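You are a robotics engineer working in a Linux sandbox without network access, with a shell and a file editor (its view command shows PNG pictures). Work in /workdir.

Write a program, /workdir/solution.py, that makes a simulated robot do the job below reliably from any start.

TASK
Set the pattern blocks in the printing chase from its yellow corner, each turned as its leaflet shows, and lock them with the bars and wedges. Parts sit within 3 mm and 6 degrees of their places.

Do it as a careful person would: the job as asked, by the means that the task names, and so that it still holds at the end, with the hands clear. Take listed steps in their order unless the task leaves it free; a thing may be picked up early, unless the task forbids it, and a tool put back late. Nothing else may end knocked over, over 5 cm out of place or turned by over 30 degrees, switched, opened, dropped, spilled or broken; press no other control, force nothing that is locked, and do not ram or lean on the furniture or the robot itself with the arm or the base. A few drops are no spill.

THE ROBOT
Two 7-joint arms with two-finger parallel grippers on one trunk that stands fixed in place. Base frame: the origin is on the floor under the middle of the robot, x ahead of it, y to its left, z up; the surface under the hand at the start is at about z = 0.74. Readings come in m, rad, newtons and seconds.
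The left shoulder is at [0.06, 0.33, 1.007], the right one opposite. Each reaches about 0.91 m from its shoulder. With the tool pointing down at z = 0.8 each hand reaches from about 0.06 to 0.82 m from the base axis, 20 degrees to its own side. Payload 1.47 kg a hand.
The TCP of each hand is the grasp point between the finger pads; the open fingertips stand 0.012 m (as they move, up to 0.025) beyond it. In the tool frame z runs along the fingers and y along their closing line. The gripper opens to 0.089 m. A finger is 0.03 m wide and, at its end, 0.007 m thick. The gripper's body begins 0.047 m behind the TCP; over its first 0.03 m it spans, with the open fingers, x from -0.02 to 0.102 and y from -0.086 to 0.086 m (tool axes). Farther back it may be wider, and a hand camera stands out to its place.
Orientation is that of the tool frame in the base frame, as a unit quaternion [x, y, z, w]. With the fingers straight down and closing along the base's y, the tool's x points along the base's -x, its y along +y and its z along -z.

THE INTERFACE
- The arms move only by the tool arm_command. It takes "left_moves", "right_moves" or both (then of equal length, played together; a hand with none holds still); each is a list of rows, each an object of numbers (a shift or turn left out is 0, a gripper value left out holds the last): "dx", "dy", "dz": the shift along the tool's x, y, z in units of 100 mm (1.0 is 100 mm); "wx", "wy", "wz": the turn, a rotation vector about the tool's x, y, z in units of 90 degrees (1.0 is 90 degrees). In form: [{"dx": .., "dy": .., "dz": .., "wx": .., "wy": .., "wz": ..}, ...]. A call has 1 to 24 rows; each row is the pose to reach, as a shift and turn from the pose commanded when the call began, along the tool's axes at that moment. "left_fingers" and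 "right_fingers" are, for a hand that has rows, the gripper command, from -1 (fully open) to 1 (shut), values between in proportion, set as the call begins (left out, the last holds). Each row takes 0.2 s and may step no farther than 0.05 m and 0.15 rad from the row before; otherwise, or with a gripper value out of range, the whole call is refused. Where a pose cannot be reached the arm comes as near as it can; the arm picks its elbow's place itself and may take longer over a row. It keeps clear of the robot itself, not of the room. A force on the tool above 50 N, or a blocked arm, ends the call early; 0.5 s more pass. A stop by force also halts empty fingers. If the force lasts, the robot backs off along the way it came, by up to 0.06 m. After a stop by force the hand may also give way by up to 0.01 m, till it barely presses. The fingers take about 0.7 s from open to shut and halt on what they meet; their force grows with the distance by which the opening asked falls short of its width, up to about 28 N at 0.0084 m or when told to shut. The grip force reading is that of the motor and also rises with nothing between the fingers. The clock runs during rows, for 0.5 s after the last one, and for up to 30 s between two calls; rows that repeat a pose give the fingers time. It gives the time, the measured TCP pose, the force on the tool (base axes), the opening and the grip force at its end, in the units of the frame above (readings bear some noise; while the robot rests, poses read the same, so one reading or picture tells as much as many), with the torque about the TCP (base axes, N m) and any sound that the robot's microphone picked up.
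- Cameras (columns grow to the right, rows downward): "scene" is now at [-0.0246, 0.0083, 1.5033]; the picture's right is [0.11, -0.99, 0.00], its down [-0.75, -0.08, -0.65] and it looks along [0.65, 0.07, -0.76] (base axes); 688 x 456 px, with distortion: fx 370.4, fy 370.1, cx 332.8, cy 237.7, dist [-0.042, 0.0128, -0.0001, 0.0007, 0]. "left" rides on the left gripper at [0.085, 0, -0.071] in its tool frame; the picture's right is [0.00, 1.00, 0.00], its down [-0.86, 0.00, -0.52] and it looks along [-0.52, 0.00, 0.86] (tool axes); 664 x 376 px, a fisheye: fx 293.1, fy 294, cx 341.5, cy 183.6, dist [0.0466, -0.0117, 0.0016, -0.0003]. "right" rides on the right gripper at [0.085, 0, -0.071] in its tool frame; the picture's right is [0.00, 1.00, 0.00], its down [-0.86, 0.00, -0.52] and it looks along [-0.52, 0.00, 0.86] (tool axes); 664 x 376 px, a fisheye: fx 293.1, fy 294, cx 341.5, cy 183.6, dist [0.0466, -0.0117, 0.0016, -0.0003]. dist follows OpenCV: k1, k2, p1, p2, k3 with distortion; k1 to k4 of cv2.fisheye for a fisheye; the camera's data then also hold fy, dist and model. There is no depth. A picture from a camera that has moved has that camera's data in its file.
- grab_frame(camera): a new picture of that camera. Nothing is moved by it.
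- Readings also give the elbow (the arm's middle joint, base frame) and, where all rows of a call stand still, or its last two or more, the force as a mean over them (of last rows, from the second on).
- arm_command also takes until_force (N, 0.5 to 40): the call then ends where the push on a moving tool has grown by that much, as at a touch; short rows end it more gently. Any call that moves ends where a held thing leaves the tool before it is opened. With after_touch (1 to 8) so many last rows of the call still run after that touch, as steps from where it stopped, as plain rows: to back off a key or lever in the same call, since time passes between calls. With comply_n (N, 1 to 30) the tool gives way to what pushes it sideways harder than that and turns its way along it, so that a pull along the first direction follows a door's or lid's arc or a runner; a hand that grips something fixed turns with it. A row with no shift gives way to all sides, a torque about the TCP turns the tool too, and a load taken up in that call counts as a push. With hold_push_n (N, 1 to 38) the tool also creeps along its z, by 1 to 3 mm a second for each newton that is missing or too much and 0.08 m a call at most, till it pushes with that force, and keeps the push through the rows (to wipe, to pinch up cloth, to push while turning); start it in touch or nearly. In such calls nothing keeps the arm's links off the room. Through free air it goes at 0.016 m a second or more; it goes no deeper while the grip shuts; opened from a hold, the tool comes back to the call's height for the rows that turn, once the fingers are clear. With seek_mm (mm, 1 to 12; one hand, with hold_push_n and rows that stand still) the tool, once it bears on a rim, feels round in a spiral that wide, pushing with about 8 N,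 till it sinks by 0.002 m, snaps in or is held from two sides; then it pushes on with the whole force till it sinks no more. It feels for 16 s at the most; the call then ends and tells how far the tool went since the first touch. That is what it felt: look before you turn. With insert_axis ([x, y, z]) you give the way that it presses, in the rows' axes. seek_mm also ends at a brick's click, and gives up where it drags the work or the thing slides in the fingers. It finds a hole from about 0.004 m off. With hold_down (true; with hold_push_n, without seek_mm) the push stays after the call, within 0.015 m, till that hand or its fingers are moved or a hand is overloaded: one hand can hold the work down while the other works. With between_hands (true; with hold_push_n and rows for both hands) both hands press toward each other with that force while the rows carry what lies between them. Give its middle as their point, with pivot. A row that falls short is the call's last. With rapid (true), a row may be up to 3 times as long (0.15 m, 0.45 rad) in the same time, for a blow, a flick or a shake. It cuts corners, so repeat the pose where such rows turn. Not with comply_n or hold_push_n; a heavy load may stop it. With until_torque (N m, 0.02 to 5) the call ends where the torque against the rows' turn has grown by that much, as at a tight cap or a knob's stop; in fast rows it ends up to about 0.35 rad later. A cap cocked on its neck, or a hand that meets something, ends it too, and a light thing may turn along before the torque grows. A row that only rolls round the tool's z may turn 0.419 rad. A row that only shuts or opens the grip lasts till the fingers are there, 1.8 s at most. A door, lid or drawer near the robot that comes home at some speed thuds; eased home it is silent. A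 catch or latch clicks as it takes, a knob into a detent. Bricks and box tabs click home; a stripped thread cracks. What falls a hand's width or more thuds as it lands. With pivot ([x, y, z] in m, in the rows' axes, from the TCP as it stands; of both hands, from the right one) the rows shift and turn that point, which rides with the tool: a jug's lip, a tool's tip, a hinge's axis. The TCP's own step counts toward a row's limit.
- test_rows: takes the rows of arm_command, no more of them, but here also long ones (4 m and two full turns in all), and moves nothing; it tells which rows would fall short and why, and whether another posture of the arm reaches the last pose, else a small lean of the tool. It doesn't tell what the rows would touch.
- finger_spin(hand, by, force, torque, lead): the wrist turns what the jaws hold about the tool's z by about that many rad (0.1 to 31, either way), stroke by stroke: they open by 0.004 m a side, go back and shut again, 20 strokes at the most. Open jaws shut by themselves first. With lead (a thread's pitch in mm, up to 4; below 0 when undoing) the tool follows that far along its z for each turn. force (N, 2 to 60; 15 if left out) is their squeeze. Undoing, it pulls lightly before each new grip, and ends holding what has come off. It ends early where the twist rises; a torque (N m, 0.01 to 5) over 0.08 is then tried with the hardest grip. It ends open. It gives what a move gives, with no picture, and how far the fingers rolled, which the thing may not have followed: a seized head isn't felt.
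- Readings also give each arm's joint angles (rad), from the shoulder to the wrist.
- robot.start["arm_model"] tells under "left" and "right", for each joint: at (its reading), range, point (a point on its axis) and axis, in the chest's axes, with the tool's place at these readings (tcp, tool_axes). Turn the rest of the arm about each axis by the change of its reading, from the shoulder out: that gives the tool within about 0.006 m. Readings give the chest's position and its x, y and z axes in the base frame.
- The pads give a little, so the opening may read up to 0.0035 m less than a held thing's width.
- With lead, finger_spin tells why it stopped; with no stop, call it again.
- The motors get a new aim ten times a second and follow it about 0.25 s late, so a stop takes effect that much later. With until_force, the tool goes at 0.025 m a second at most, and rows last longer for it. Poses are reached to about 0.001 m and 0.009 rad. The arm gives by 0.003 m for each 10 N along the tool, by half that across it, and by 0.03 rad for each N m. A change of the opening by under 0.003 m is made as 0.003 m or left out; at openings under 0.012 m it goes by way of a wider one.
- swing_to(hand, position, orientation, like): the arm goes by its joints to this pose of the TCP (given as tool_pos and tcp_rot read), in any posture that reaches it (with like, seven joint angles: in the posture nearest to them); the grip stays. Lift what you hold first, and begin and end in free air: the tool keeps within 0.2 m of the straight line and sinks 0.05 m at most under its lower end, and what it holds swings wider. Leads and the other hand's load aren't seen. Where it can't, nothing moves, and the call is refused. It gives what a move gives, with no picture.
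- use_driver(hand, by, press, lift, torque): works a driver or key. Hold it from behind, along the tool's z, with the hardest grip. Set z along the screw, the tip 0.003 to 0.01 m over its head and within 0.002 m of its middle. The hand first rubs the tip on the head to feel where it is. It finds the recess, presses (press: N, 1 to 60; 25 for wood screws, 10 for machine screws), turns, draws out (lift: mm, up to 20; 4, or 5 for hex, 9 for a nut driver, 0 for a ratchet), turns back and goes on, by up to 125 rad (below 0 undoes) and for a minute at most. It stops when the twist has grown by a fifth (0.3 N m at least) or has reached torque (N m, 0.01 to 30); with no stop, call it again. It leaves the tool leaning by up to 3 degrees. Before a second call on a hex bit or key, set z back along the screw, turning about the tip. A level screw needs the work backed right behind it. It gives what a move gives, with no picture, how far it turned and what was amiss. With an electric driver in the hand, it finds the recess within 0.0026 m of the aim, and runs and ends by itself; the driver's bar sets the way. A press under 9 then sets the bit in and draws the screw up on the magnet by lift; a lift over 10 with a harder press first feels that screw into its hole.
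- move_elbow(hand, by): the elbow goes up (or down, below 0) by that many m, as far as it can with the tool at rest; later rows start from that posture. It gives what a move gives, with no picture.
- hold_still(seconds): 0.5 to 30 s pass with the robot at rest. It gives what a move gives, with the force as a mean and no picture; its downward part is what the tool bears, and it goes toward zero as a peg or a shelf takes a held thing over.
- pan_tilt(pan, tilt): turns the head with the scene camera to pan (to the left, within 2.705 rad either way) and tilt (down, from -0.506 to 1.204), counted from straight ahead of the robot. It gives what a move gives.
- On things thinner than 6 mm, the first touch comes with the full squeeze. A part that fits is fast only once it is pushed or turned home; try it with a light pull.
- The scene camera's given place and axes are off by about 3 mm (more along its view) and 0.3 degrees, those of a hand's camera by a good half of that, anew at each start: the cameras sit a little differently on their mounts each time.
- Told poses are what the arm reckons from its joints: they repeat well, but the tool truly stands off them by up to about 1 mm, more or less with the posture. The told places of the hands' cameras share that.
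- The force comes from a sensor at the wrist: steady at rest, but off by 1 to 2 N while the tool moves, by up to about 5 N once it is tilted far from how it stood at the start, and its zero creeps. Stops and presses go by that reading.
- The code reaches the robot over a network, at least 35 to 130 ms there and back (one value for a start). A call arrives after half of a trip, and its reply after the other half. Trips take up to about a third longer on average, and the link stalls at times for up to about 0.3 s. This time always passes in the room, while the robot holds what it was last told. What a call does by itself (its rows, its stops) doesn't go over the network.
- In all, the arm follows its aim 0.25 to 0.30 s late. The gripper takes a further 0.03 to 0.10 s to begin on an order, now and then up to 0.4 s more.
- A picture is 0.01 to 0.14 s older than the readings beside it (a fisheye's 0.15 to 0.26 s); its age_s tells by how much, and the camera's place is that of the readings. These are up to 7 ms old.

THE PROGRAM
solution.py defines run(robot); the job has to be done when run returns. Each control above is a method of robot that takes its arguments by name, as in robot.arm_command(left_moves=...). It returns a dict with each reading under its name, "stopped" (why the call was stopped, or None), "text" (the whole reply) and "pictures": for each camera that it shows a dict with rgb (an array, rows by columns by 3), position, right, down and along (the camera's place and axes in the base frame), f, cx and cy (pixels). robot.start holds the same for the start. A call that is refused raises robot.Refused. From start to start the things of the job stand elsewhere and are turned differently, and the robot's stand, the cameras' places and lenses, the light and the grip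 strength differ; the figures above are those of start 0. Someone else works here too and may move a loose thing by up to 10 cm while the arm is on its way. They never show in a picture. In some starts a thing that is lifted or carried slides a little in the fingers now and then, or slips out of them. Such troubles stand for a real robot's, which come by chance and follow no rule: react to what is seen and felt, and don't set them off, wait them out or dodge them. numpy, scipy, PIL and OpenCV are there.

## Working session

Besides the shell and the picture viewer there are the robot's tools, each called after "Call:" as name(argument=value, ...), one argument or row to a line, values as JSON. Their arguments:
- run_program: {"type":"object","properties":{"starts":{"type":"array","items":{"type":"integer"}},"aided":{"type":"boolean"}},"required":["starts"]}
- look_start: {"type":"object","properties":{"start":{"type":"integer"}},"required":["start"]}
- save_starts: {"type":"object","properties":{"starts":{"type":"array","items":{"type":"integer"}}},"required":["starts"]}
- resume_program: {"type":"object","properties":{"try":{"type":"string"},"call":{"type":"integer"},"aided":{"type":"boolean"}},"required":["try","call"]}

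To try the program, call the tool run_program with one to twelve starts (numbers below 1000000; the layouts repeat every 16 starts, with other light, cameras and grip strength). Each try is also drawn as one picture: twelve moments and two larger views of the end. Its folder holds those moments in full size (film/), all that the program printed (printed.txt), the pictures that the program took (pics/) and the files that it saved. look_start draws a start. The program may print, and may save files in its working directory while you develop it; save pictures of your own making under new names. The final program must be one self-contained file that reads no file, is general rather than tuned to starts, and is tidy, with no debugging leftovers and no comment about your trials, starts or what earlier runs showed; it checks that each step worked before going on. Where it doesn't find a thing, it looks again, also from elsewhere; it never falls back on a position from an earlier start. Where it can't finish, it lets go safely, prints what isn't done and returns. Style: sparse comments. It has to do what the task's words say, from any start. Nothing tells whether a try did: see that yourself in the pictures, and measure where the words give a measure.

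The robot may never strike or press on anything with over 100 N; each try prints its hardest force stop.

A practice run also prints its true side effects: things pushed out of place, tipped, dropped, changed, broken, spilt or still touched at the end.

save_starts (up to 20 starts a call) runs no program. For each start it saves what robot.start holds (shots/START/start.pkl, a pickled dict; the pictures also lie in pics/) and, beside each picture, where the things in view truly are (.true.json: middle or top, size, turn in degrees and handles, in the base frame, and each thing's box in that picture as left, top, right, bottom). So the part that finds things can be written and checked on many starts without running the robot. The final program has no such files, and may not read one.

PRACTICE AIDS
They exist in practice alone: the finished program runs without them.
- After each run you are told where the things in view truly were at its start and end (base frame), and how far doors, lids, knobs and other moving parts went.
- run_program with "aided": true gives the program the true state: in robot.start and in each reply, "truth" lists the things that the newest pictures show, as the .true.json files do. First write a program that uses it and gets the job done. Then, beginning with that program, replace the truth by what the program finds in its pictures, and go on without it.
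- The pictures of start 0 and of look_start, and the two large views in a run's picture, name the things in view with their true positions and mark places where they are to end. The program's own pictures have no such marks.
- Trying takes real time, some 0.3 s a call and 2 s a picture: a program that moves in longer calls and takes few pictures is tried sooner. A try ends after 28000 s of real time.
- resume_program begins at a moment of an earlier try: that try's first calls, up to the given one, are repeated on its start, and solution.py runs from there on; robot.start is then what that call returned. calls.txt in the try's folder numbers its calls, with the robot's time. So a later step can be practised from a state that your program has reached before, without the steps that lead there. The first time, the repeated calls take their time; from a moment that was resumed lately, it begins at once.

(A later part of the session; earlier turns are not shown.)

View /workdir/runs/002_start3/pics/000_scene.png

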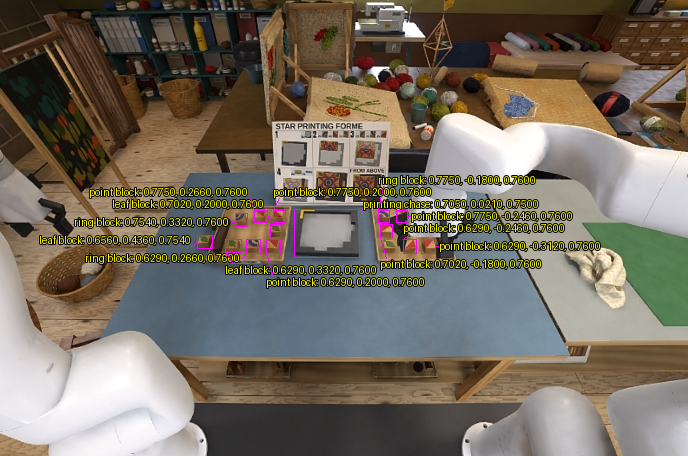

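```bash
cd /workdir; ls -R runs | head -30; python3 - <<E
import json,glob,collections,pickle
import numpy as np
for i in range(16):
    d=pickle.load(open(f'/workdir/shots/{i}/start.pkl','rb'))
    seen={}
    for c in ['scene','left','right']:
        for t in json.load(open(f'/workdir/shots/{i}/pics/000_{c}.true.json'))['things']:
            seen[(t['name'],tuple(t['centre']))]=t
    P=np.array([k[1] for k in seen if 'block' in k[0]])
    print(i,d['left_tool_pos'],d['right_tool_pos'],d['head pan, tilt'],d['chest position'],d['pictures']['scene']['f'],d['pictures']['left']['f'],d['pictures']['right']['f'],P.min(0),P.max(0), max(t['tilt'] for t in seen.values()))
E
```

```text
runs:
002_start3

runs/002_start3:
pics

runs/002_start3/pics:
000_left.json
000_left.png
000_right.json
000_right.png
000_scene.json
000_scene.png
0 [0.3725, 0.1203, 1.0836] [0.4132, -0.2084, 1.0653] [0.106, 0.857] [-0.0001, 0.0001, 1.007] 370.4 293.1 293.1 [ 0.567 -0.312  0.754] [0.743 0.437 0.76 ] 0
1 [0.4703, 0.2532, 0.9829] [0.4215, -0.1909, 1.0133] [0.138, 0.777] [-0.0, -0.0001, 1.0069] 336.8 293.1 293.1 [ 0.579 -0.262  0.754] [0.742 0.487 0.76 ] 0
2 [0.4283, 0.175, 1.0484] [0.4136, -0.207, 1.0673] [0.07, 0.833] [-0.0001, 0.0001, 1.007] 329.6 293.1 293.1 [ 0.579 -0.262  0.754] [0.748 0.486 0.76 ] 0
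3 [0.4508, 0.6671, 1.0207] [0.419, -0.1973, 1.0103] [0.007, 0.82] [-0.0001, -0.0, 1.0072] 301.0 293.1 293.1 [ 0.629 -0.312  0.754] [0.775 0.436 0.76 ] 0
4 [0.3889, 0.5586, 1.0808] [0.5025, -0.325, 1.003] [-0.08, 0.864] [0.0002, -0.0001, 1.007] 297.4 293.1 293.1 [ 0.569 -0.382  0.76 ] [0.725 0.282 0.76 ] 0
5 [0.4564, 0.2261, 1.0711] [0.4166, -0.203, 1.0485] [0.033, 0.834] [0.0, 0.0001, 1.0071] 365.1 293.1 293.1 [ 0.566 -0.268  0.754] [0.725 0.49  0.76 ] 0
6 [0.4315, 0.1675, 1.026] [0.5846, -0.3103, 1.0057] [0.065, 0.855] [-0.0, -0.0001, 1.0069] 366.8 293.1 293.1 [ 0.62  -0.312  0.76 ] [0.794 0.371 0.76 ] 0
7 [0.4415, 0.1387, 1.0292] [0.5177, -0.3034, 1.0162] [-0.082, 0.834] [0.0, -0.0001, 1.007] 324.6 293.1 293.1 [ 0.57  -0.373  0.754] [0.742 0.388 0.76 ] 0
8 [0.4322, 0.1655, 1.0127] [0.4313, -0.1675, 1.023] [0.058, 0.862] [0.0001, -0.0, 1.0073] 291.9 293.1 293.1 [ 0.579 -0.262  0.76 ] [0.725 0.382 0.76 ] 0
9 [0.4802, 0.2343, 0.9876] [0.4127, -0.21, 1.03] [0.021, 0.871] [0.0, -0.0001, 1.007] 323.9 293.1 293.1 [ 0.576 -0.272  0.754] [0.725 0.482 0.76 ] 0
10 [0.4091, 0.2165, 1.0624] [0.4319, -0.1654, 1.0311] [0.096, 0.866] [0.0, 0.0002, 1.0069] 375.6 293.1 293.1 [ 0.567 -0.258  0.754] [0.725 0.487 0.76 ] 0
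11 [0.4325, 0.1644, 1.0581] [0.4509, -0.2276, 1.0817] [0.127, 0.864] [0.0001, 0.0001, 1.0071] 376.1 293.1 293.1 [ 0.578 -0.293  0.754] [0.725 0.485 0.76 ] 0
12 [0.3844, 0.2568, 1.0884] [0.4263, -0.18, 1.0557] [0.225, 0.855] [0.0002, 0.0, 1.0069] 305.6 293.1 293.1 [ 0.607 -0.219  0.76 ] [0.77  0.445 0.76 ] 0
13 [0.4476, 0.2172, 1.0596] [0.529, -0.2625, 0.9997] [0.019, 0.901] [0.0002, -0.0002, 1.0068] 334.2 293.1 293.1 [ 0.575 -0.271  0.76 ] [0.729 0.382 0.76 ] 0
14 [0.4308, 0.1696, 1.0336] [0.4487, -0.2003, 0.9913] [0.087, 0.855] [-0.0, -0.0, 1.0072] 300.0 293.1 293.1 [ 0.579 -0.262  0.76 ] [0.725 0.382 0.76 ] 0
15 [0.4423, 0.1365, 1.0249] [0.3974, -0.2368, 1.0725] [0.045, 0.833] [-0.0001, 0.0, 1.007] 365.5 293.1 293.1 [ 0.604 -0.312  0.754] [0.779 0.436 0.76 ] 0
```

```bash
cd /workdir; cat > base.py <<'E'
import numpy as np, cv2, pickle, time
from scipy.spatial.transform import Rotation as Rot

def tool_rot(yaw=0.0, tilt=0.0):
    D=np.diag([-1.,1,-1])
    return Rot.from_euler('z',yaw).as_matrix()@Rot.from_euler('y',-tilt).as_matrix()@D

class Arm:
    def __init__(s,robot,side):
        s.r=robot; s.side=side
        s.p=np.array(robot.start[side+'_tool_pos']); s.R=Rot.from_quat(robot.start[side+'_tcp_rot']).as_matrix()
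    def upd(s,o):
        s.o=o
        s.mp=np.array(o[s.side+'_tool_pos']); s.mR=Rot.from_quat(o[s.side+'_tcp_rot']).as_matrix()
    def move(s,p,R=None,step=0.04,fingers=None,**kw):
        p=np.array(p,float); R=s.R if R is None else R
        d=s.R.T@(p-s.p); w=Rot.from_matrix(s.R.T@R).as_rotvec()
        n=int(max(1,np.ceil(np.linalg.norm(d)/step),np.ceil(np.linalg.norm(w)/0.14)))
        if n>24:
            s.move((p+s.p)/2,s.R@Rot.from_rotvec(w/2).as_matrix(),step,fingers,**kw)
            return s.move(p,R,step,fingers,**kw)
        rows=[dict(zip(['dx','dy','dz','wx','wy','wz'],map(float,np.r_[d*10*k/n,w/(np.pi/2)*k/n]))) for k in range(1,n+1)]
        a={s.side+'_moves':rows}
        if fingers is not None: a[s.side+'_fingers']=fingers
        o=s.r.arm_command(**a,**kw); s.upd(o)
        s.p,s.R=p,R
        if o['stopped']: s.p,s.R=s.mp,s.mR
        return o
E
cat > ex1.py <<'E'
def run(robot):
    L=Arm(robot,'left'); Rr=Arm(robot,'right')
    t=time.time()
    o=Rr.move([0.40,-0.55,1.05],tool_rot())
    print(o['text'],o.keys(),o['pictures'].keys(),time.time()-t)
    o=L.move([0.40,0.55,1.05],tool_rot())
    o=robot.grab_frame(camera='scene'); print(o['text'],o.keys())
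    for p,yaw,tilt in [([0.60,0.02,0.95],0,0),([0.60,0.02,0.86],0,0),([0.62,0.02,0.88],0,-0.4),([0.75,0.02,0.95],0,0.7),([0.78,0.06,0.92],0,0.8),([0.78,-0.04,0.92],0,0.8),([0.78,0.0,0.86],0,0.8),([0.6,0.1,0.95],0,0),([0.62,0.3,0.9],0,0),([0.68,0.42,0.82],0,0),([0.5,0.5,1.0],0,0)]:
        o=L.move(p,tool_rot(yaw,tilt)); print(p,o['text'])
        o=robot.grab_frame(camera='left')
    for p,yaw,tilt in [([0.62,-0.25,0.95],0,0),([0.68,-0.3,0.84],0,0)]:
        o=Rr.move(p,tool_rot(yaw,tilt)); print(p,o['text'])
        o=robot.grab_frame(camera='right')
E
cat base.py ex1.py > solution.py
```

```text
(no output)
```

Call:
run_program(
  starts=[0],
  aided=true,
)

```text
start 0: the program ran to its end; ended at 34 s after 29 calls; force stops 0; side effects: none; picture: runs/003_start0/film.png
truly, at the start (base frame, m): printing chase middle [0.614, 0.005, 0.75], turned -179.0 degrees; leaf block middle [0.652, 0.2, 0.76], turned -176.0 degrees; point block middle [0.652, -0.246, 0.76], turned -89.0 degrees; point block middle [0.579, -0.246, 0.76], turned 3.0 degrees; leaf block middle [0.652, 0.266, 0.76], turned -175.0 degrees; point block middle [0.652, -0.18, 0.76], turned 176.0 degrees; ring block middle [0.567, 0.334, 0.76], turned 34.0 degrees; ring block middle [0.579, 0.266, 0.76], turned 95.0 degrees; point block middle [0.579, -0.312, 0.76], turned -176.0 degrees; point block middle [0.725, 0.2, 0.76], turned -92.0 degrees; ring block middle [0.725, -0.18, 0.76], turned -90.0 degrees; ring block middle [0.652, -0.312, 0.76], turned 178.0 degrees; point block middle [0.743, 0.35, 0.76], turned 106.0 degrees; leaf block middle [0.623, 0.437, 0.754], turned 93.0 degrees; point block middle [0.579, 0.2, 0.76], turned 86.0 degrees; point block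 middle [0.73, -0.262, 0.76], turned 16.0 degrees
truly, at the end (base frame, m): printing chase middle [0.614, 0.005, 0.75], turned -179.0 degrees; leaf block middle [0.652, 0.2, 0.76], turned -176.0 degrees; point block middle [0.652, -0.246, 0.76], turned -89.0 degrees; point block middle [0.579, -0.246, 0.76], turned 3.0 degrees; leaf block middle [0.652, 0.266, 0.76], turned -175.0 degrees; point block middle [0.652, -0.18, 0.76], turned 176.0 degrees; ring block middle [0.567, 0.334, 0.76], turned 34.0 degrees; ring block middle [0.579, 0.266, 0.76], turned 95.0 degrees; point block middle [0.579, -0.312, 0.76], turned -176.0 degrees; point block middle [0.725, 0.2, 0.76], turned -92.0 degrees; ring block middle [0.725, -0.18, 0.76], turned -90.0 degrees; ring block middle [0.681, -0.322, 0.76], turned 179.0 degrees; point block middle [0.743, 0.35, 0.76], turned 106.0 degrees; leaf block middle [0.623, 0.437, 0.754], turned 93.0 degrees; point block middle [0.579, 0.2, 0.76], turned 86.0 degrees; point block middle [0.73, -0.262, 0.76], turned 16.0 degrees
4702, 0.5006, 0.9657]
left_tcp_rot: [0.0, 0.995, -0.001, 0.096]
left_ft_force: [0.0, 0.3, 0.1]
left_wrist_torque: [-0.04, 0.0, 0.0]
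left_opening: 0.0888
left_finger_force: 0.1
left_joint angles: [1.306, -1.367, -1.131, 2.199, -1.22, 1.618, -2.697]
left_elbow: [0.0319, 0.6151, 1.088]
right_tool_pos: [0.3999, -0.55, 1.0496]
right_tcp_rot: [0.0, 1.0, 0.0, 0.0]
right_ft_force: [0.2, -0.1, 0.2]
right_wrist_torque: [0.03, 0.03, -0.02]
right_opening: 0.0888
right_finger_force: 0.0
right_joint angles: [1.094, -1.016, -1.038, 1.99, -0.841, 1.751, -2.976]
right_elbow: [-0.0081, -0.56, 1.184]
left joints allow a turn about the tool's z of: [0.349, -6.283]
chest position: [-0.0001, 0.0001, 1.007]
chest axes: [[1.0, 0.0001, 0.0], [-0.0001, 1.0, 0.0], [0.0, 0.0, 1.0]]
head pan, tilt: [0.106, 0.857]
[0.62, -0.25, 0.95] time: 32.3
left_tool_pos: [0.4704, 0.5003, 0.9658]
left_tcp_rot: [0.0, 0.996, -0.002, 0.093]
left_ft_force: [0.0, 0.3, 0.1]
left_wrist_torque: [-0.03, 0.0, -0.01]
left_opening: 0.0888
left_finger_force: 0.1
left_joint angles: [1.307, -1.363, -1.131, 2.196, -1.216, 1.62, -2.697]
left_elbow: [0.0319, 0.6149, 1.089]
right_tool_pos: [0.6204, -0.251, 0.9499]
right_tcp_rot: [0.0, 1.0, 0.0, 0.0]
right_ft_force: [-0.4, 0.4, 0.5]
right_wrist_torque: [-0.03, -0.06, 0.0]
right_opening: 0.0888
right_finger_force: 0.0
right_joint angles: [2.309, -0.838, -1.742, 1.604, -0.834, 1.421, -2.492]
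right_elbow: [0.2488, -0.4599, 1.197]
right joints allow a turn about the tool's z of: [5.934, -0.698]
chest position: [-0.0001, 0.0001, 1.007]
chest axes: [[1.0, 0.0, 0.0], [0.0, 1.0, 0.0], [0.0, 0.0, 1.0]]
head pan, tilt: [0.106, 0.857]
[0.68, -0.3, 0.84] time: 33.7
left_tool_pos: [0.4703, 0.5004, 0.9658]
left_tcp_rot: [0.0, 0.996, -0.001, 0.093]
left_ft_force: [-0.1, 0.5, -0.2]
left_wrist_torque: [-0.06, -0.01, -0.01]
left_opening: 0.0888
left_finger_force: 0.1
left_joint angles: [1.307, -1.363, -1.131, 2.196, -1.216, 1.62, -2.697]
left_elbow: [0.0319, 0.6149, 1.089]
right_tool_pos: [0.6802, -0.3003, 0.8404]
right_tcp_rot: [-0.001, 1.0, 0.001, 0.0]
right_ft_force: [0.1, 0.0, 0.2]
right_wrist_torque: [0.02, 0.01, -0.02]
right_opening: 0.0888
right_finger_force: 0.0
right_joint angles: [2.424, -1.059, -1.941, 1.452, -0.997, 1.312, -2.583]
right_elbow: [0.2919, -0.4669, 1.1339]
right joints allow a turn about the tool's z of: [5.934, -0.524]
chest position: [-0.0001, 0.0002, 1.007]
chest axes: [[1.0, 0.0, 0.0], [0.0, 1.0, -0.0001], [0.0, 0.0001, 1.0]]
head pan, tilt: [0.106, 0.857]
```

```bash
cd /workdir/runs/003_start0; ls . pics film; cat calls.txt | cut -c1-200; head -c 2500 printed.txt; grep -E "left_tool_pos|left_tcp_rot|^\[|short|reach" printed.txt
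```

```text
.:
calls.txt
film
film.png
pics
printed.txt
solution.py

film:
00_0s.png
01_6s.png
02_6s.png
03_6s.png
04_12s.png
05_12s.png
06_17s.png
07_17s.png
08_23s.png
09_29s.png
10_29s.png
11_34s.png

pics:
000_left.json
000_left.png
000_right.json
000_right.png
000_scene.json
000_scene.png
004_scene.json
004_scene.png
006_left.json
006_left.png
009_left.json
009_left.png
011_left.json
011_left.png
013_left.json
013_left.png
016_left.json
016_left.png
018_left.json
018_left.png
020_left.json
020_left.png
023_left.json
023_left.png
025_left.json
025_left.png
027_left.json
027_left.png
030_left.json
030_left.png
032_right.json
032_right.png
034_right.json
034_right.png
1 2.4 s arm_command
2 6.0 s arm_command
3 6.0 s grab_frame
4 10.4 s arm_command
5 10.5 s grab_frame
6 11.7 s arm_command
7 11.7 s grab_frame
8 12.8 s arm_command
9 12.8 s grab_frame
10 15.8 s arm_command
11 15.9 s grab_frame
12 16.9 s arm_command
13 16.9 s grab_frame
14 18.9 s arm_command
15 19.0 s grab_frame
16 20.8 s arm_command
17 20.8 s grab_frame
18 23.4 s arm_command
19 23.4 s grab_frame
20 25.2 s arm_command
21 25.3 s grab_frame
22 26.8 s arm_command
23 26.9 s grab_frame
24 28.9 s arm_command
25 28.9 s grab_frame
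26 32.3 s arm_command
27 32.3 s grab_frame
28 33.7 s arm_command
29 33.8 s grab_frame
time: 2.4
left_tool_pos: [0.3726, 0.1204, 1.0835]
left_tcp_rot: [-0.001, 1.0, 0.0, -0.001]
left_ft_force: [0.1, 0.2, -0.2]
left_wrist_torque: [-0.02, 0.0, 0.01]
left_opening: 0.0888
left_finger_force: 0.1
left_joint angles: [1.059, -0.375, -0.379, 2.049, -0.136, 1.445, -2.419]
left_elbow: [0.0471, 0.394, 1.2978]
right_tool_pos: [0.3999, -0.5504, 1.0501]
right_tcp_rot: [0.0, 1.0, 0.002, 0.001]
right_ft_force: [0.2, 0.3, 0.0]
right_wrist_torque: [-0.05, 0.02, -0.01]
right_opening: 0.0888
right_finger_force: 0.0
right_joint angles: [1.094, -1.019, -1.038, 1.988, -0.841, 1.752, -2.978]
right_elbow: [-0.008, -0.5599, 1.1828]
right joints allow a turn about the tool's z of: [6.283, -0.349]
chest position: [0.0, 0.0001, 1.007]
chest axes: [[1.0, -0.0001, -0.0001], [0.0001, 1.0, 0.0], [0.0001, 0.0, 1.0]]
head pan, tilt: [0.106, 0.857] dict_keys(['stopped', 'text', 'time', 'left_tool_pos', 'left_tcp_rot', 'left_ft_force', 'left_wrist_torque', 'left_opening', 'left_finger_force', 'left_joint angles', 'left_elbow', 'right_tool_pos', 'right_tcp_rot', 'right_ft_force', 'right_wrist_torque', 'right_opening', 'right_finger_force', 'right_joint angles', 'right_elbow', "right joints allow a turn about the tool's z of", 'chest position', 'chest axes', 'head pan, tilt', 'truth', 'pictures']) dict_keys([]) 2.1279993057250977
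taken dict_keys(['stopped', 'text', 'taken', 'truth', 'pictures'])
[0.6, 0.02, 0.95] time: 10.4
left_tool_pos: [0.6005, 0.0207, 0.9506]
left_tcp_rot: [-0.001, 1.0, 0.0, -0.001]
left_ft_force: [-0.1, 0.0, -0.1]
left_wrist_torque: [0.01, -0.01, 0.0]
left_opening: 0.0888
left_finger_force: 0.0
left_joint angles: [2.976, -0.852, -2.0, 1.293, -0.759, 1.45, -2.229]
left_elbow: [0.3, 0.3219, 1.1841]
right_tool_pos: [0.3999, -0.55, 1.0497]
right_tcp_rot: [0.0, 1.0, 0.0, 0.0]
right_ft_force: [-0.3, -0.2, 0.5]
right_wrist_torque: [0.04, -0.04, -0.01]
right_opening: 0.0888
right_finger_force: 0.1
right_joint angles: [1.094, -1.018, -1.038, 1.99, -0.841, 1.752, -2.976]
right_elbow: [-0.0081, -0.5602, 1.1841]
left joints allow a turn about the tool's z of: [0.873, -5.236]
chest position: [-0.0001, 0.0001, 1.007]
chest axes: [[1.0, 0.0, 0.0], [0.0, 1.0, 0.0], [0.0, 0.0, 1.0]]
head pan, tilt: [0.106, 0.857]
[0.6, 0.02, 0.86] time: 11.7
left_tool_pos: [0.6007, 0.0202, 0.8602]
left_tcp_rot: [0.0, 1.0, 0.001, -0.002]
left_ft_force: [-0.2, 0.2, -0.2]
left_wrist_torque: [-0.03, -0.04, 0.0]
left_opening: 0.0888
left_finger_force: 0.0
left_joint angles: [2.96, -0.935, -2.072, left_tool_pos: [0.3726, 0.1204, 1.0835]
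left_tcp_rot: [-0.001, 1.0, 0.0, -0.001]
head pan, tilt: [0.106, 0.857] dict_keys(['stopped', 'text', 'time', 'left_tool_pos', 'left_tcp_rot', 'left_ft_force', 'left_wrist_torque', 'left_opening', 'left_finger_force', 'left_joint angles', 'left_elbow', 'right_tool_pos', 'right_tcp_rot', 'right_ft_force', 'right_wrist_torque', 'right_opening', 'right_finger_force', 'right_joint angles', 'right_elbow', "right joints allow a turn about the tool's z of", 'chest position', 'chest axes', 'head pan, tilt', 'truth', 'pictures']) dict_keys([]) 2.1279993057250977
[0.6, 0.02, 0.95] time: 10.4
left_tool_pos: [0.6005, 0.0207, 0.9506]
left_tcp_rot: [-0.001, 1.0, 0.0, -0.001]
[0.6, 0.02, 0.86] time: 11.7
left_tool_pos: [0.6007, 0.0202, 0.8602]
left_tcp_rot: [0.0, 1.0, 0.001, -0.002]
[0.62, 0.02, 0.88] time: 12.8
left_tool_pos: [0.6108, 0.0211, 0.8715]
left_tcp_rot: [0.0, 0.994, -0.003, -0.109]
left hand out of reach, approached as far as the arm can: row 2 (row 2: joint 1 at its end (1 is at the shoulder); short by 0.004 m and 0.052 rad)
[0.75, 0.02, 0.95] time: 15.8
left_tool_pos: [0.7265, 0.0212, 0.9641]
left_tcp_rot: [-0.001, 0.903, -0.001, 0.429]
[0.78, 0.06, 0.92] time: 16.9
left_tool_pos: [0.7611, 0.0604, 0.9393]
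left_tcp_rot: [-0.001, 0.882, 0.001, 0.472]
[0.78, -0.04, 0.92] time: 18.9
left_tool_pos: [0.761, -0.0381, 0.9404]
left_tcp_rot: [-0.001, 0.882, 0.002, 0.472]
[0.78, 0.0, 0.86] time: 20.8
left_tool_pos: [0.7723, 0.0013, 0.8814]
left_tcp_rot: [-0.001, 0.881, 0.0, 0.473]
[0.6, 0.1, 0.95] time: 23.4
left_tool_pos: [0.5785, 0.1008, 0.9363]
left_tcp_rot: [0.0, 0.996, -0.001, 0.093]
[0.62, 0.3, 0.9] time: 25.2
left_tool_pos: [0.6068, 0.3009, 0.8896]
left_tcp_rot: [0.001, 0.996, -0.002, 0.093]
[0.68, 0.42, 0.82] time: 26.8
left_tool_pos: [0.6805, 0.4208, 0.8217]
left_tcp_rot: [-0.001, 0.996, -0.002, 0.093]
[0.5, 0.5, 1.0] time: 28.9
left_tool_pos: [0.4702, 0.5006, 0.9657]
left_tcp_rot: [0.0, 0.995, -0.001, 0.096]
[0.62, -0.25, 0.95] time: 32.3
left_tool_pos: [0.4704, 0.5003, 0.9658]
left_tcp_rot: [0.0, 0.996, -0.002, 0.093]
[0.68, -0.3, 0.84] time: 33.7
left_tool_pos: [0.4703, 0.5004, 0.9658]
left_tcp_rot: [0.0, 0.996, -0.001, 0.093]
```

View /workdir/runs/003_start0/film.png

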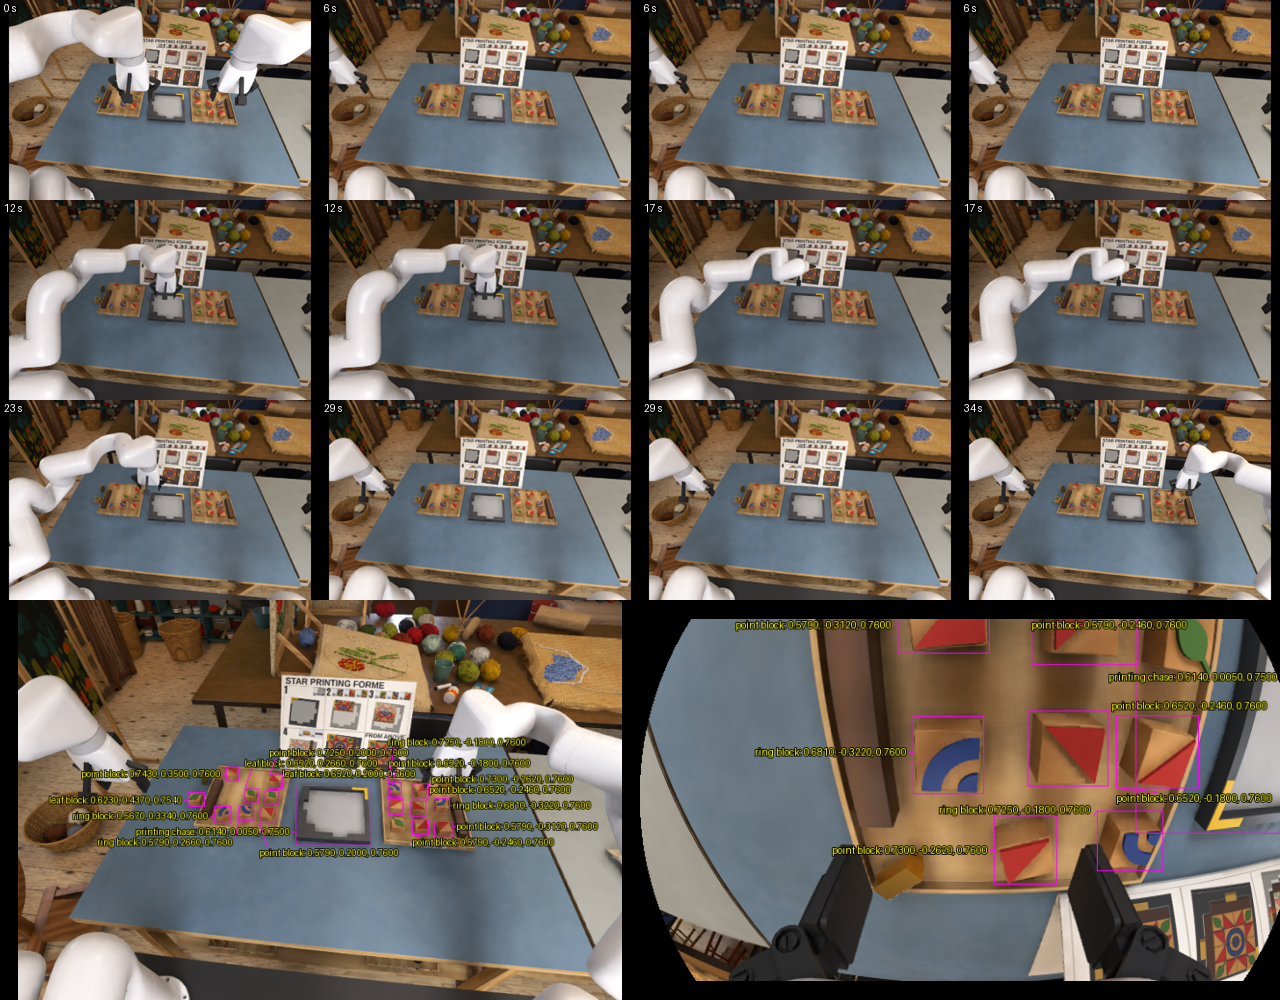

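```bash
cd /workdir; cat > mont.py <<'E'
import sys
from PIL import Image
out=sys.argv[1]; sc=float(sys.argv[2]); nc=int(sys.argv[3]); fs=sys.argv[4:]
ims=[Image.open(f).convert('RGB') for f in fs]
ims=[i.resize((int(i.width*sc),int(i.height*sc)),Image.LANCZOS) for i in ims]
w=max(i.width for i in ims); h=max(i.height for i in ims)
W=Image.new('RGB',(w*nc,h*((len(ims)+nc-1)//nc)))
for k,i in enumerate(ims): W.paste(i,((k%nc)*w,(k//nc)*h))
W.save(out)
E
P=runs/003_start0/pics
python3 - <<E
from PIL import Image
for n in ['016','018','020','013']:
    Image.open('$P/%s_left.png'%n).rotate(180).save('v/l%s.png'%n)
E
python3 mont.py v/a.png 1.4 2 v/l013.png v/l016.png v/l018.png v/l020.png;  python3 mont.py v/b.png 1.4 2 $P/006_left.png $P/009_left.png $P/025_left.png $P/027_left.png
```

```text
(no output)
```

View /workdir/v/a.png

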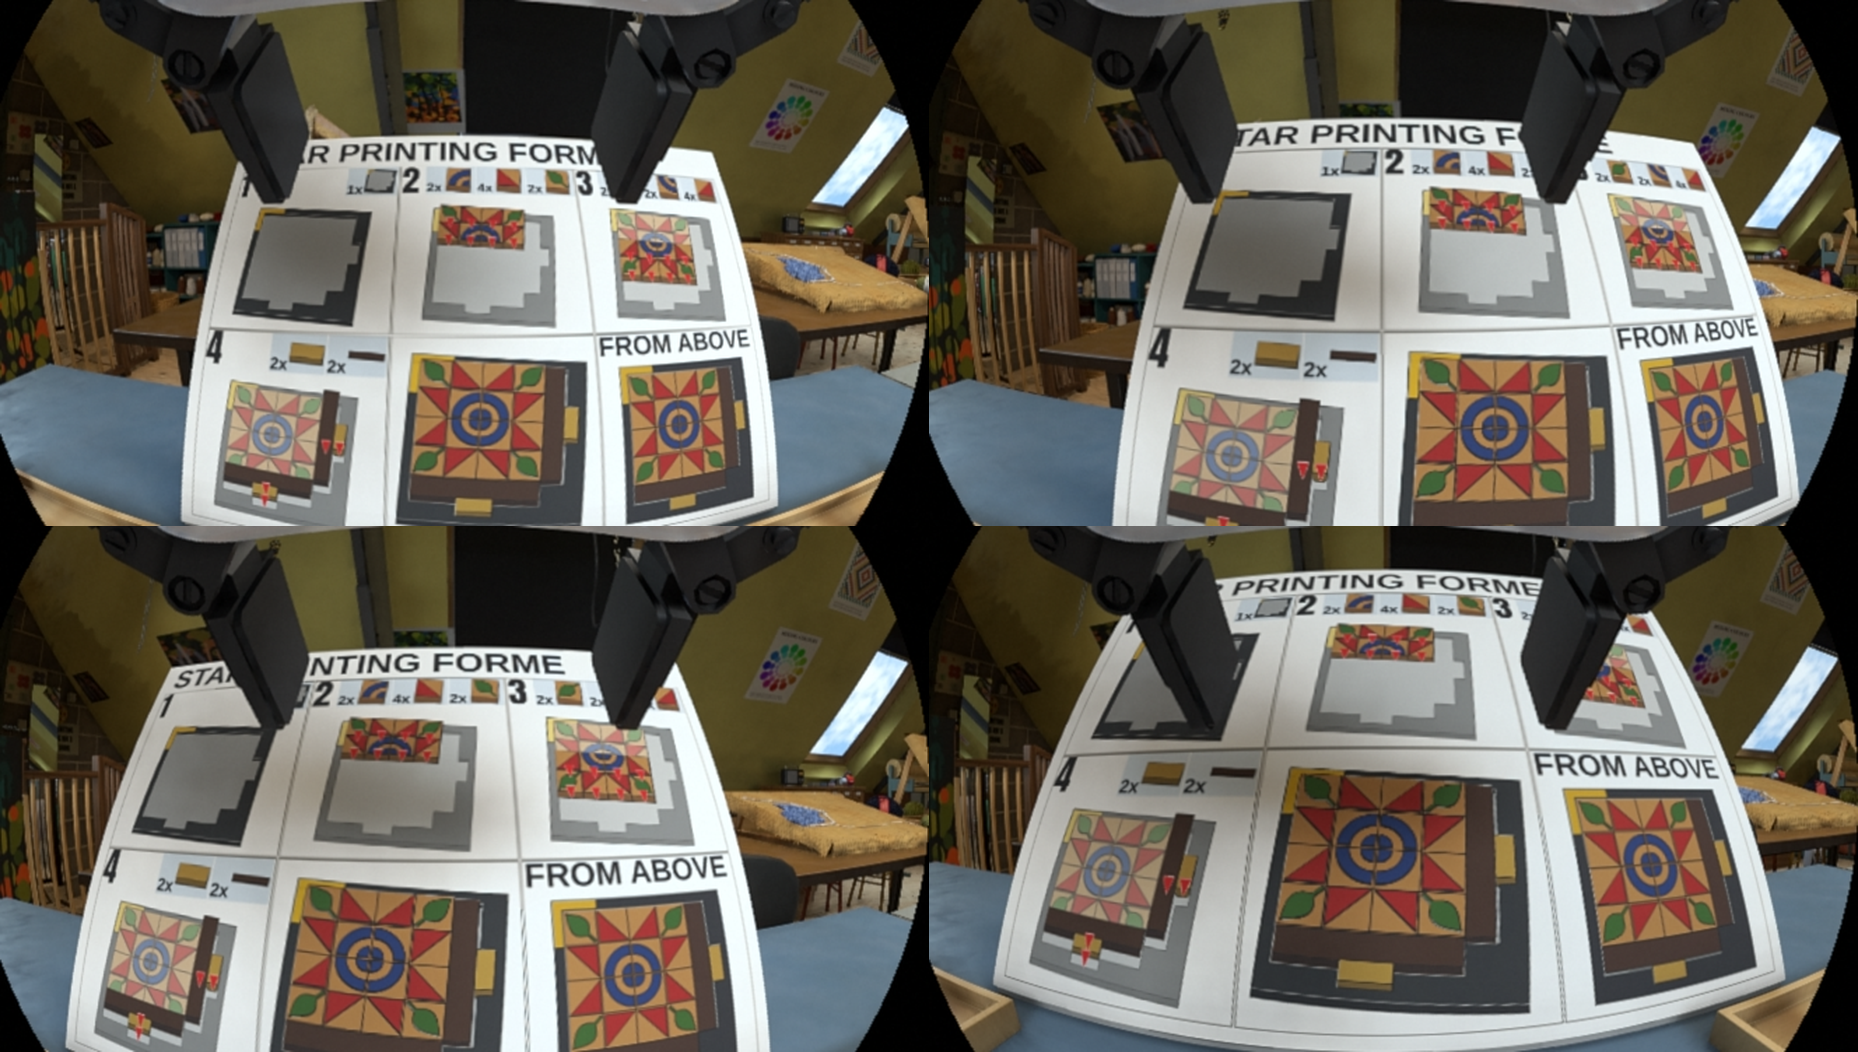

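View /workdir/v/b.png

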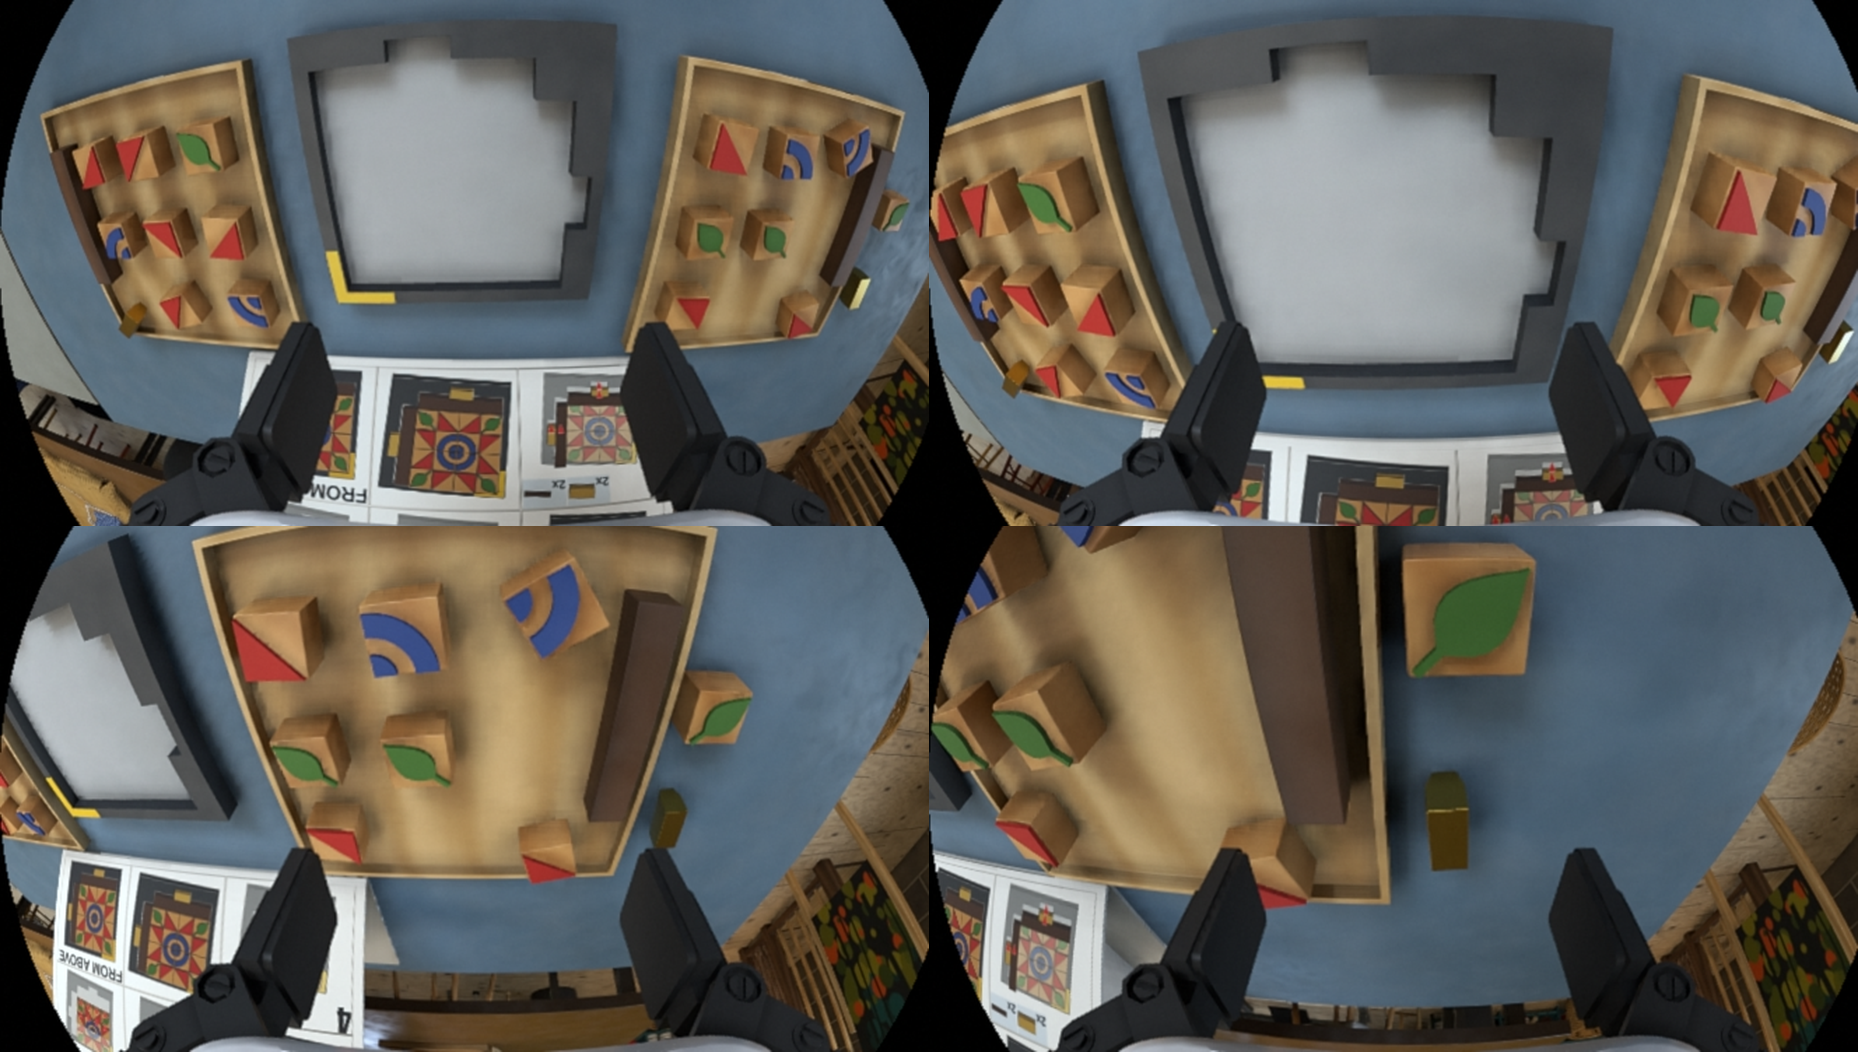

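```bash
cd /workdir; cat > cam.py <<'E'
import numpy as np, cv2, json
from PIL import Image
def load(path):
    path=path.replace('.png','')
    d=json.load(open(path+'.json')); d={k:(np.array(v) if isinstance(v,list) else v) for k,v in d.items()}
    d['rgb']=np.array(Image.open(path+'.png').convert('RGB')); return d
def project(c,P):
    P=np.asarray(P,float); d=P-c['position']
    x=d@c['right']; y=d@c['down']; z=d@c['along']
    k=c['dist']
    if c['model']=='fisheye':
        r=np.hypot(x,y); th=np.arctan2(r,z); t2=th*th
        s=th*(1+t2*(k[0]+t2*(k[1]+t2*(k[2]+t2*k[3]))))/np.maximum(r,1e-9)
        u,v=x*s,y*s
    else:
        x=x/z;y=y/z;r2=x*x+y*y; g=1+r2*(k[0]+r2*(k[1]+r2*k[4]))
        u=x*g+2*k[2]*x*y+k[3]*(r2+2*x*x); v=y*g+k[2]*(r2+2*y*y)+2*k[3]*x*y
    return np.stack([c['cx']+c['f']*u,c['cy']+c['fy']*v],-1)
def rays(c,uv):
    uv=np.asarray(uv,float); K=np.array([[c['f'],0,c['cx']],[0,c['fy'],c['cy']],[0,0,1]])
    if c['model']=='fisheye':
        n=cv2.fisheye.undistortPoints(uv.reshape(-1,1,2),K,np.array(c['dist'],float))
    else: n=cv2.undistortPoints(uv.reshape(-1,1,2),K,np.array(c['dist'],float))
    n=n.reshape(uv.shape)
    return n[...,:1]*c['right']+n[...,1:]*c['down']+c['along']
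def onz(c,uv,z):
    r=rays(c,uv); return c['position']+r*((z-c['position'][2])/r[...,2:])
def plane(c,o,a,b,ra,rb,res):
    A,B=np.meshgrid(np.arange(ra[0],ra[1],res),np.arange(rb[0],rb[1],res))
    P=np.array(o)+A[...,None]*np.array(a)+B[...,None]*np.array(b)
    uv=project(c,P).astype(np.float32)
    return cv2.remap(c['rgb'],uv[...,0],uv[...,1],cv2.INTER_CUBIC)
def grid(im,ra,rb,res,st=0.01):
    im=im.copy()
    for a in np.arange(np.ceil(ra[0]/st)*st,ra[1],st):
        x=int(round((a-ra[0])/res)); im[::4,min(x,im.shape[1]-1)]=(0,255,255); cv2.putText(im,'%d'%round(a*1000),(x,10),0,0.33,(255,255,0),1)
    for a in np.arange(np.ceil(rb[0]/st)*st,rb[1],st):
        x=int(round((a-rb[0])/res)); im[min(x,im.shape[0]-1),::4]=(0,255,255); cv2.putText(im,'%d'%round(a*1000),(0,x),0,0.33,(255,255,0),1)
    return im
E
python3 - <<E
from cam import *
c=load('runs/003_start0/pics/009_left')
a=np.radians(-179); ex=np.array([np.cos(a),np.sin(a),0]); ey=np.array([-np.sin(a),np.cos(a),0])
r=(-.12,.12)
im=plane(c,[0.614,0.005,0.76],ex,-ey,r,r,0.00025)
Image.fromarray(grid(im,r,r,0.00025)).save('v/a.png')
c=load('runs/003_start0/pics/020_left')
# leaflet
d=rays(c,np.array([[420.,100]]))[0]; d/=np.linalg.norm(d)
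n=np.array([0.9,0,-0.43]); up=np.array([0.43,0,0.9])
im=plane(c,c['position']+n*0.2,[0,-1,0],-up,(-.22,.24),(-.06,.14),0.00028)
Image.fromarray(im).save('v/b.png')
E
```

```text
(no output)
```

View /workdir/v/a.png

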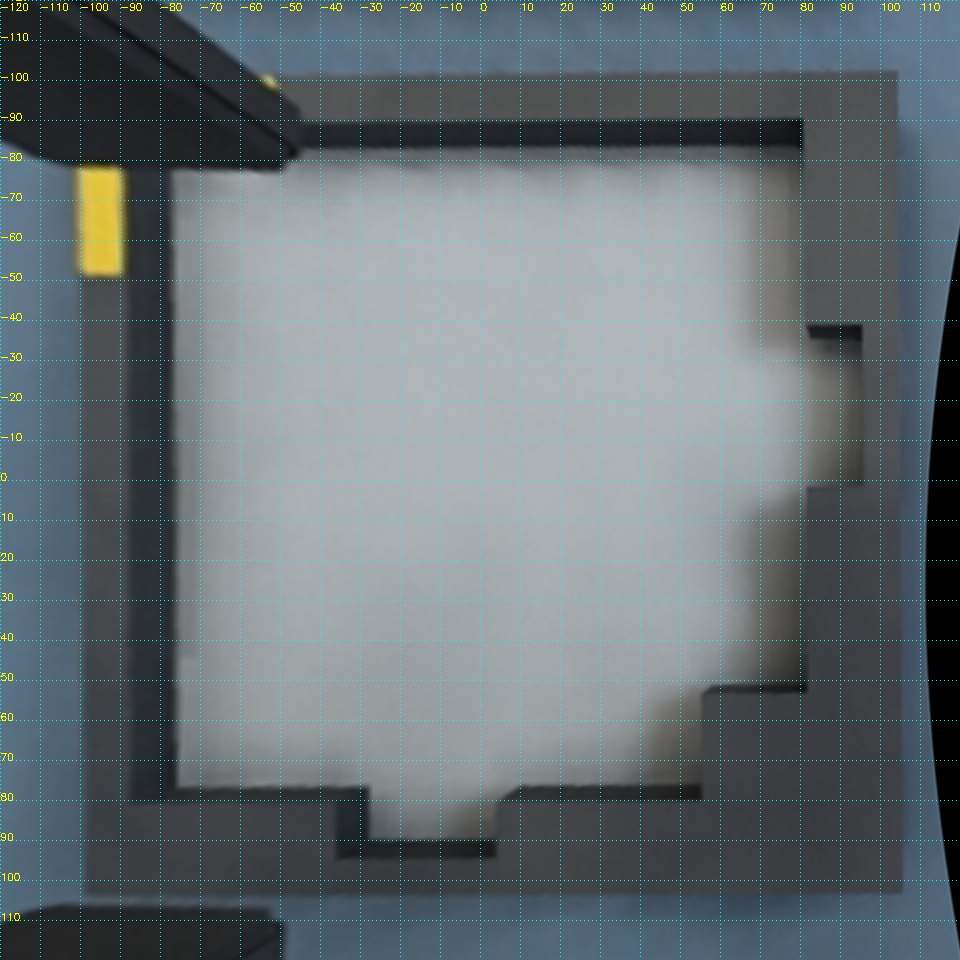

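View /workdir/v/b.png

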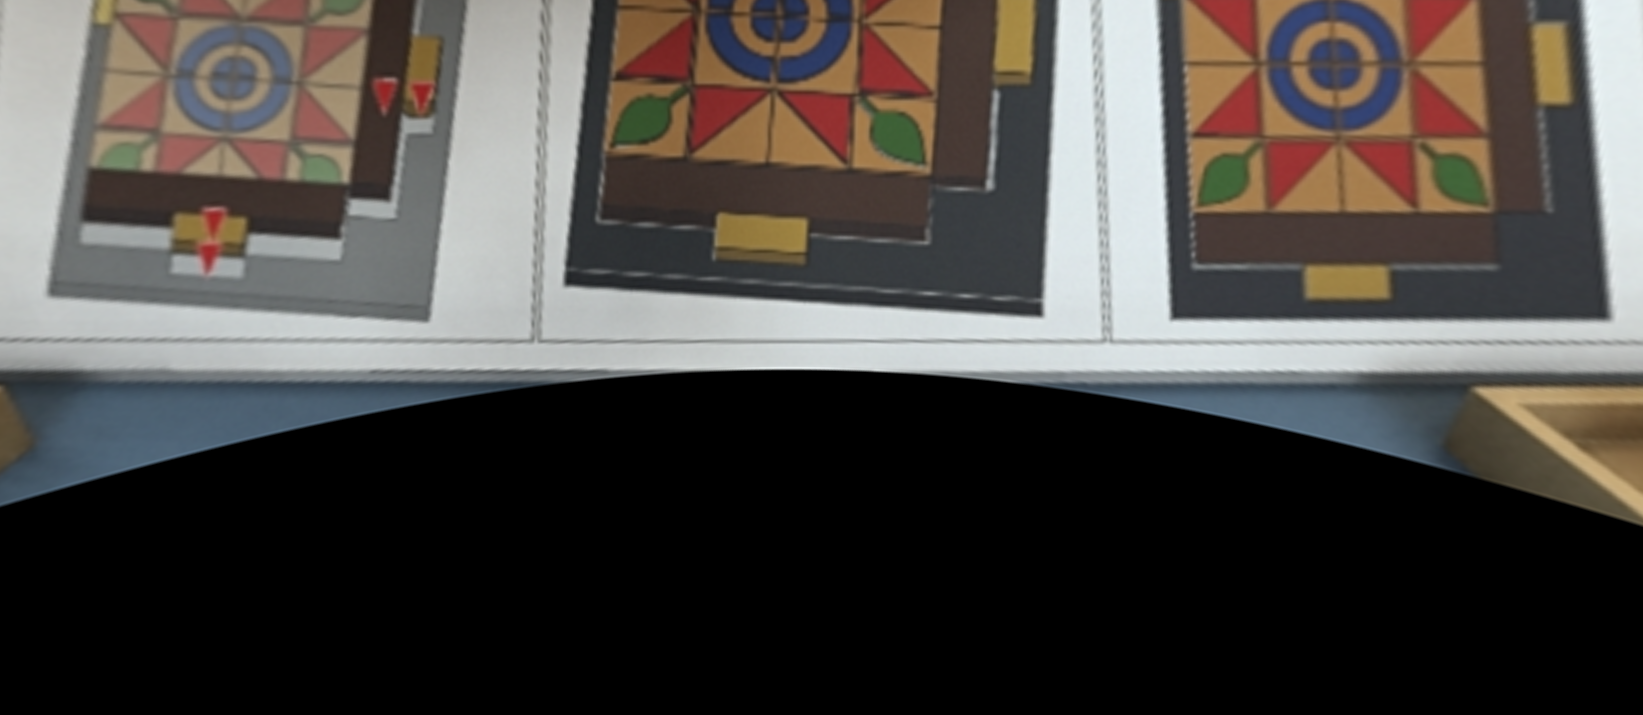

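```bash
cd /workdir; python3 - <<E
from cam import *
c=load('runs/003_start0/pics/020_left')
n=np.array([0.9,0,-0.43]); up=np.array([0.43,0,0.9])
im=plane(c,c['position']+n*0.2,[0,-1,0],-up,(-.22,.26),(-.17,.04),0.00027)
Image.fromarray(im).save('v/b.png')
c=load('runs/003_start0/pics/016_left')
im=plane(c,c['position']+n*0.2,[0,-1,0],-up,(-.16,.24),(-.18,-.02),0.00023)
Image.fromarray(im).save('v/a.png')
E
```

```text
(no output)
```

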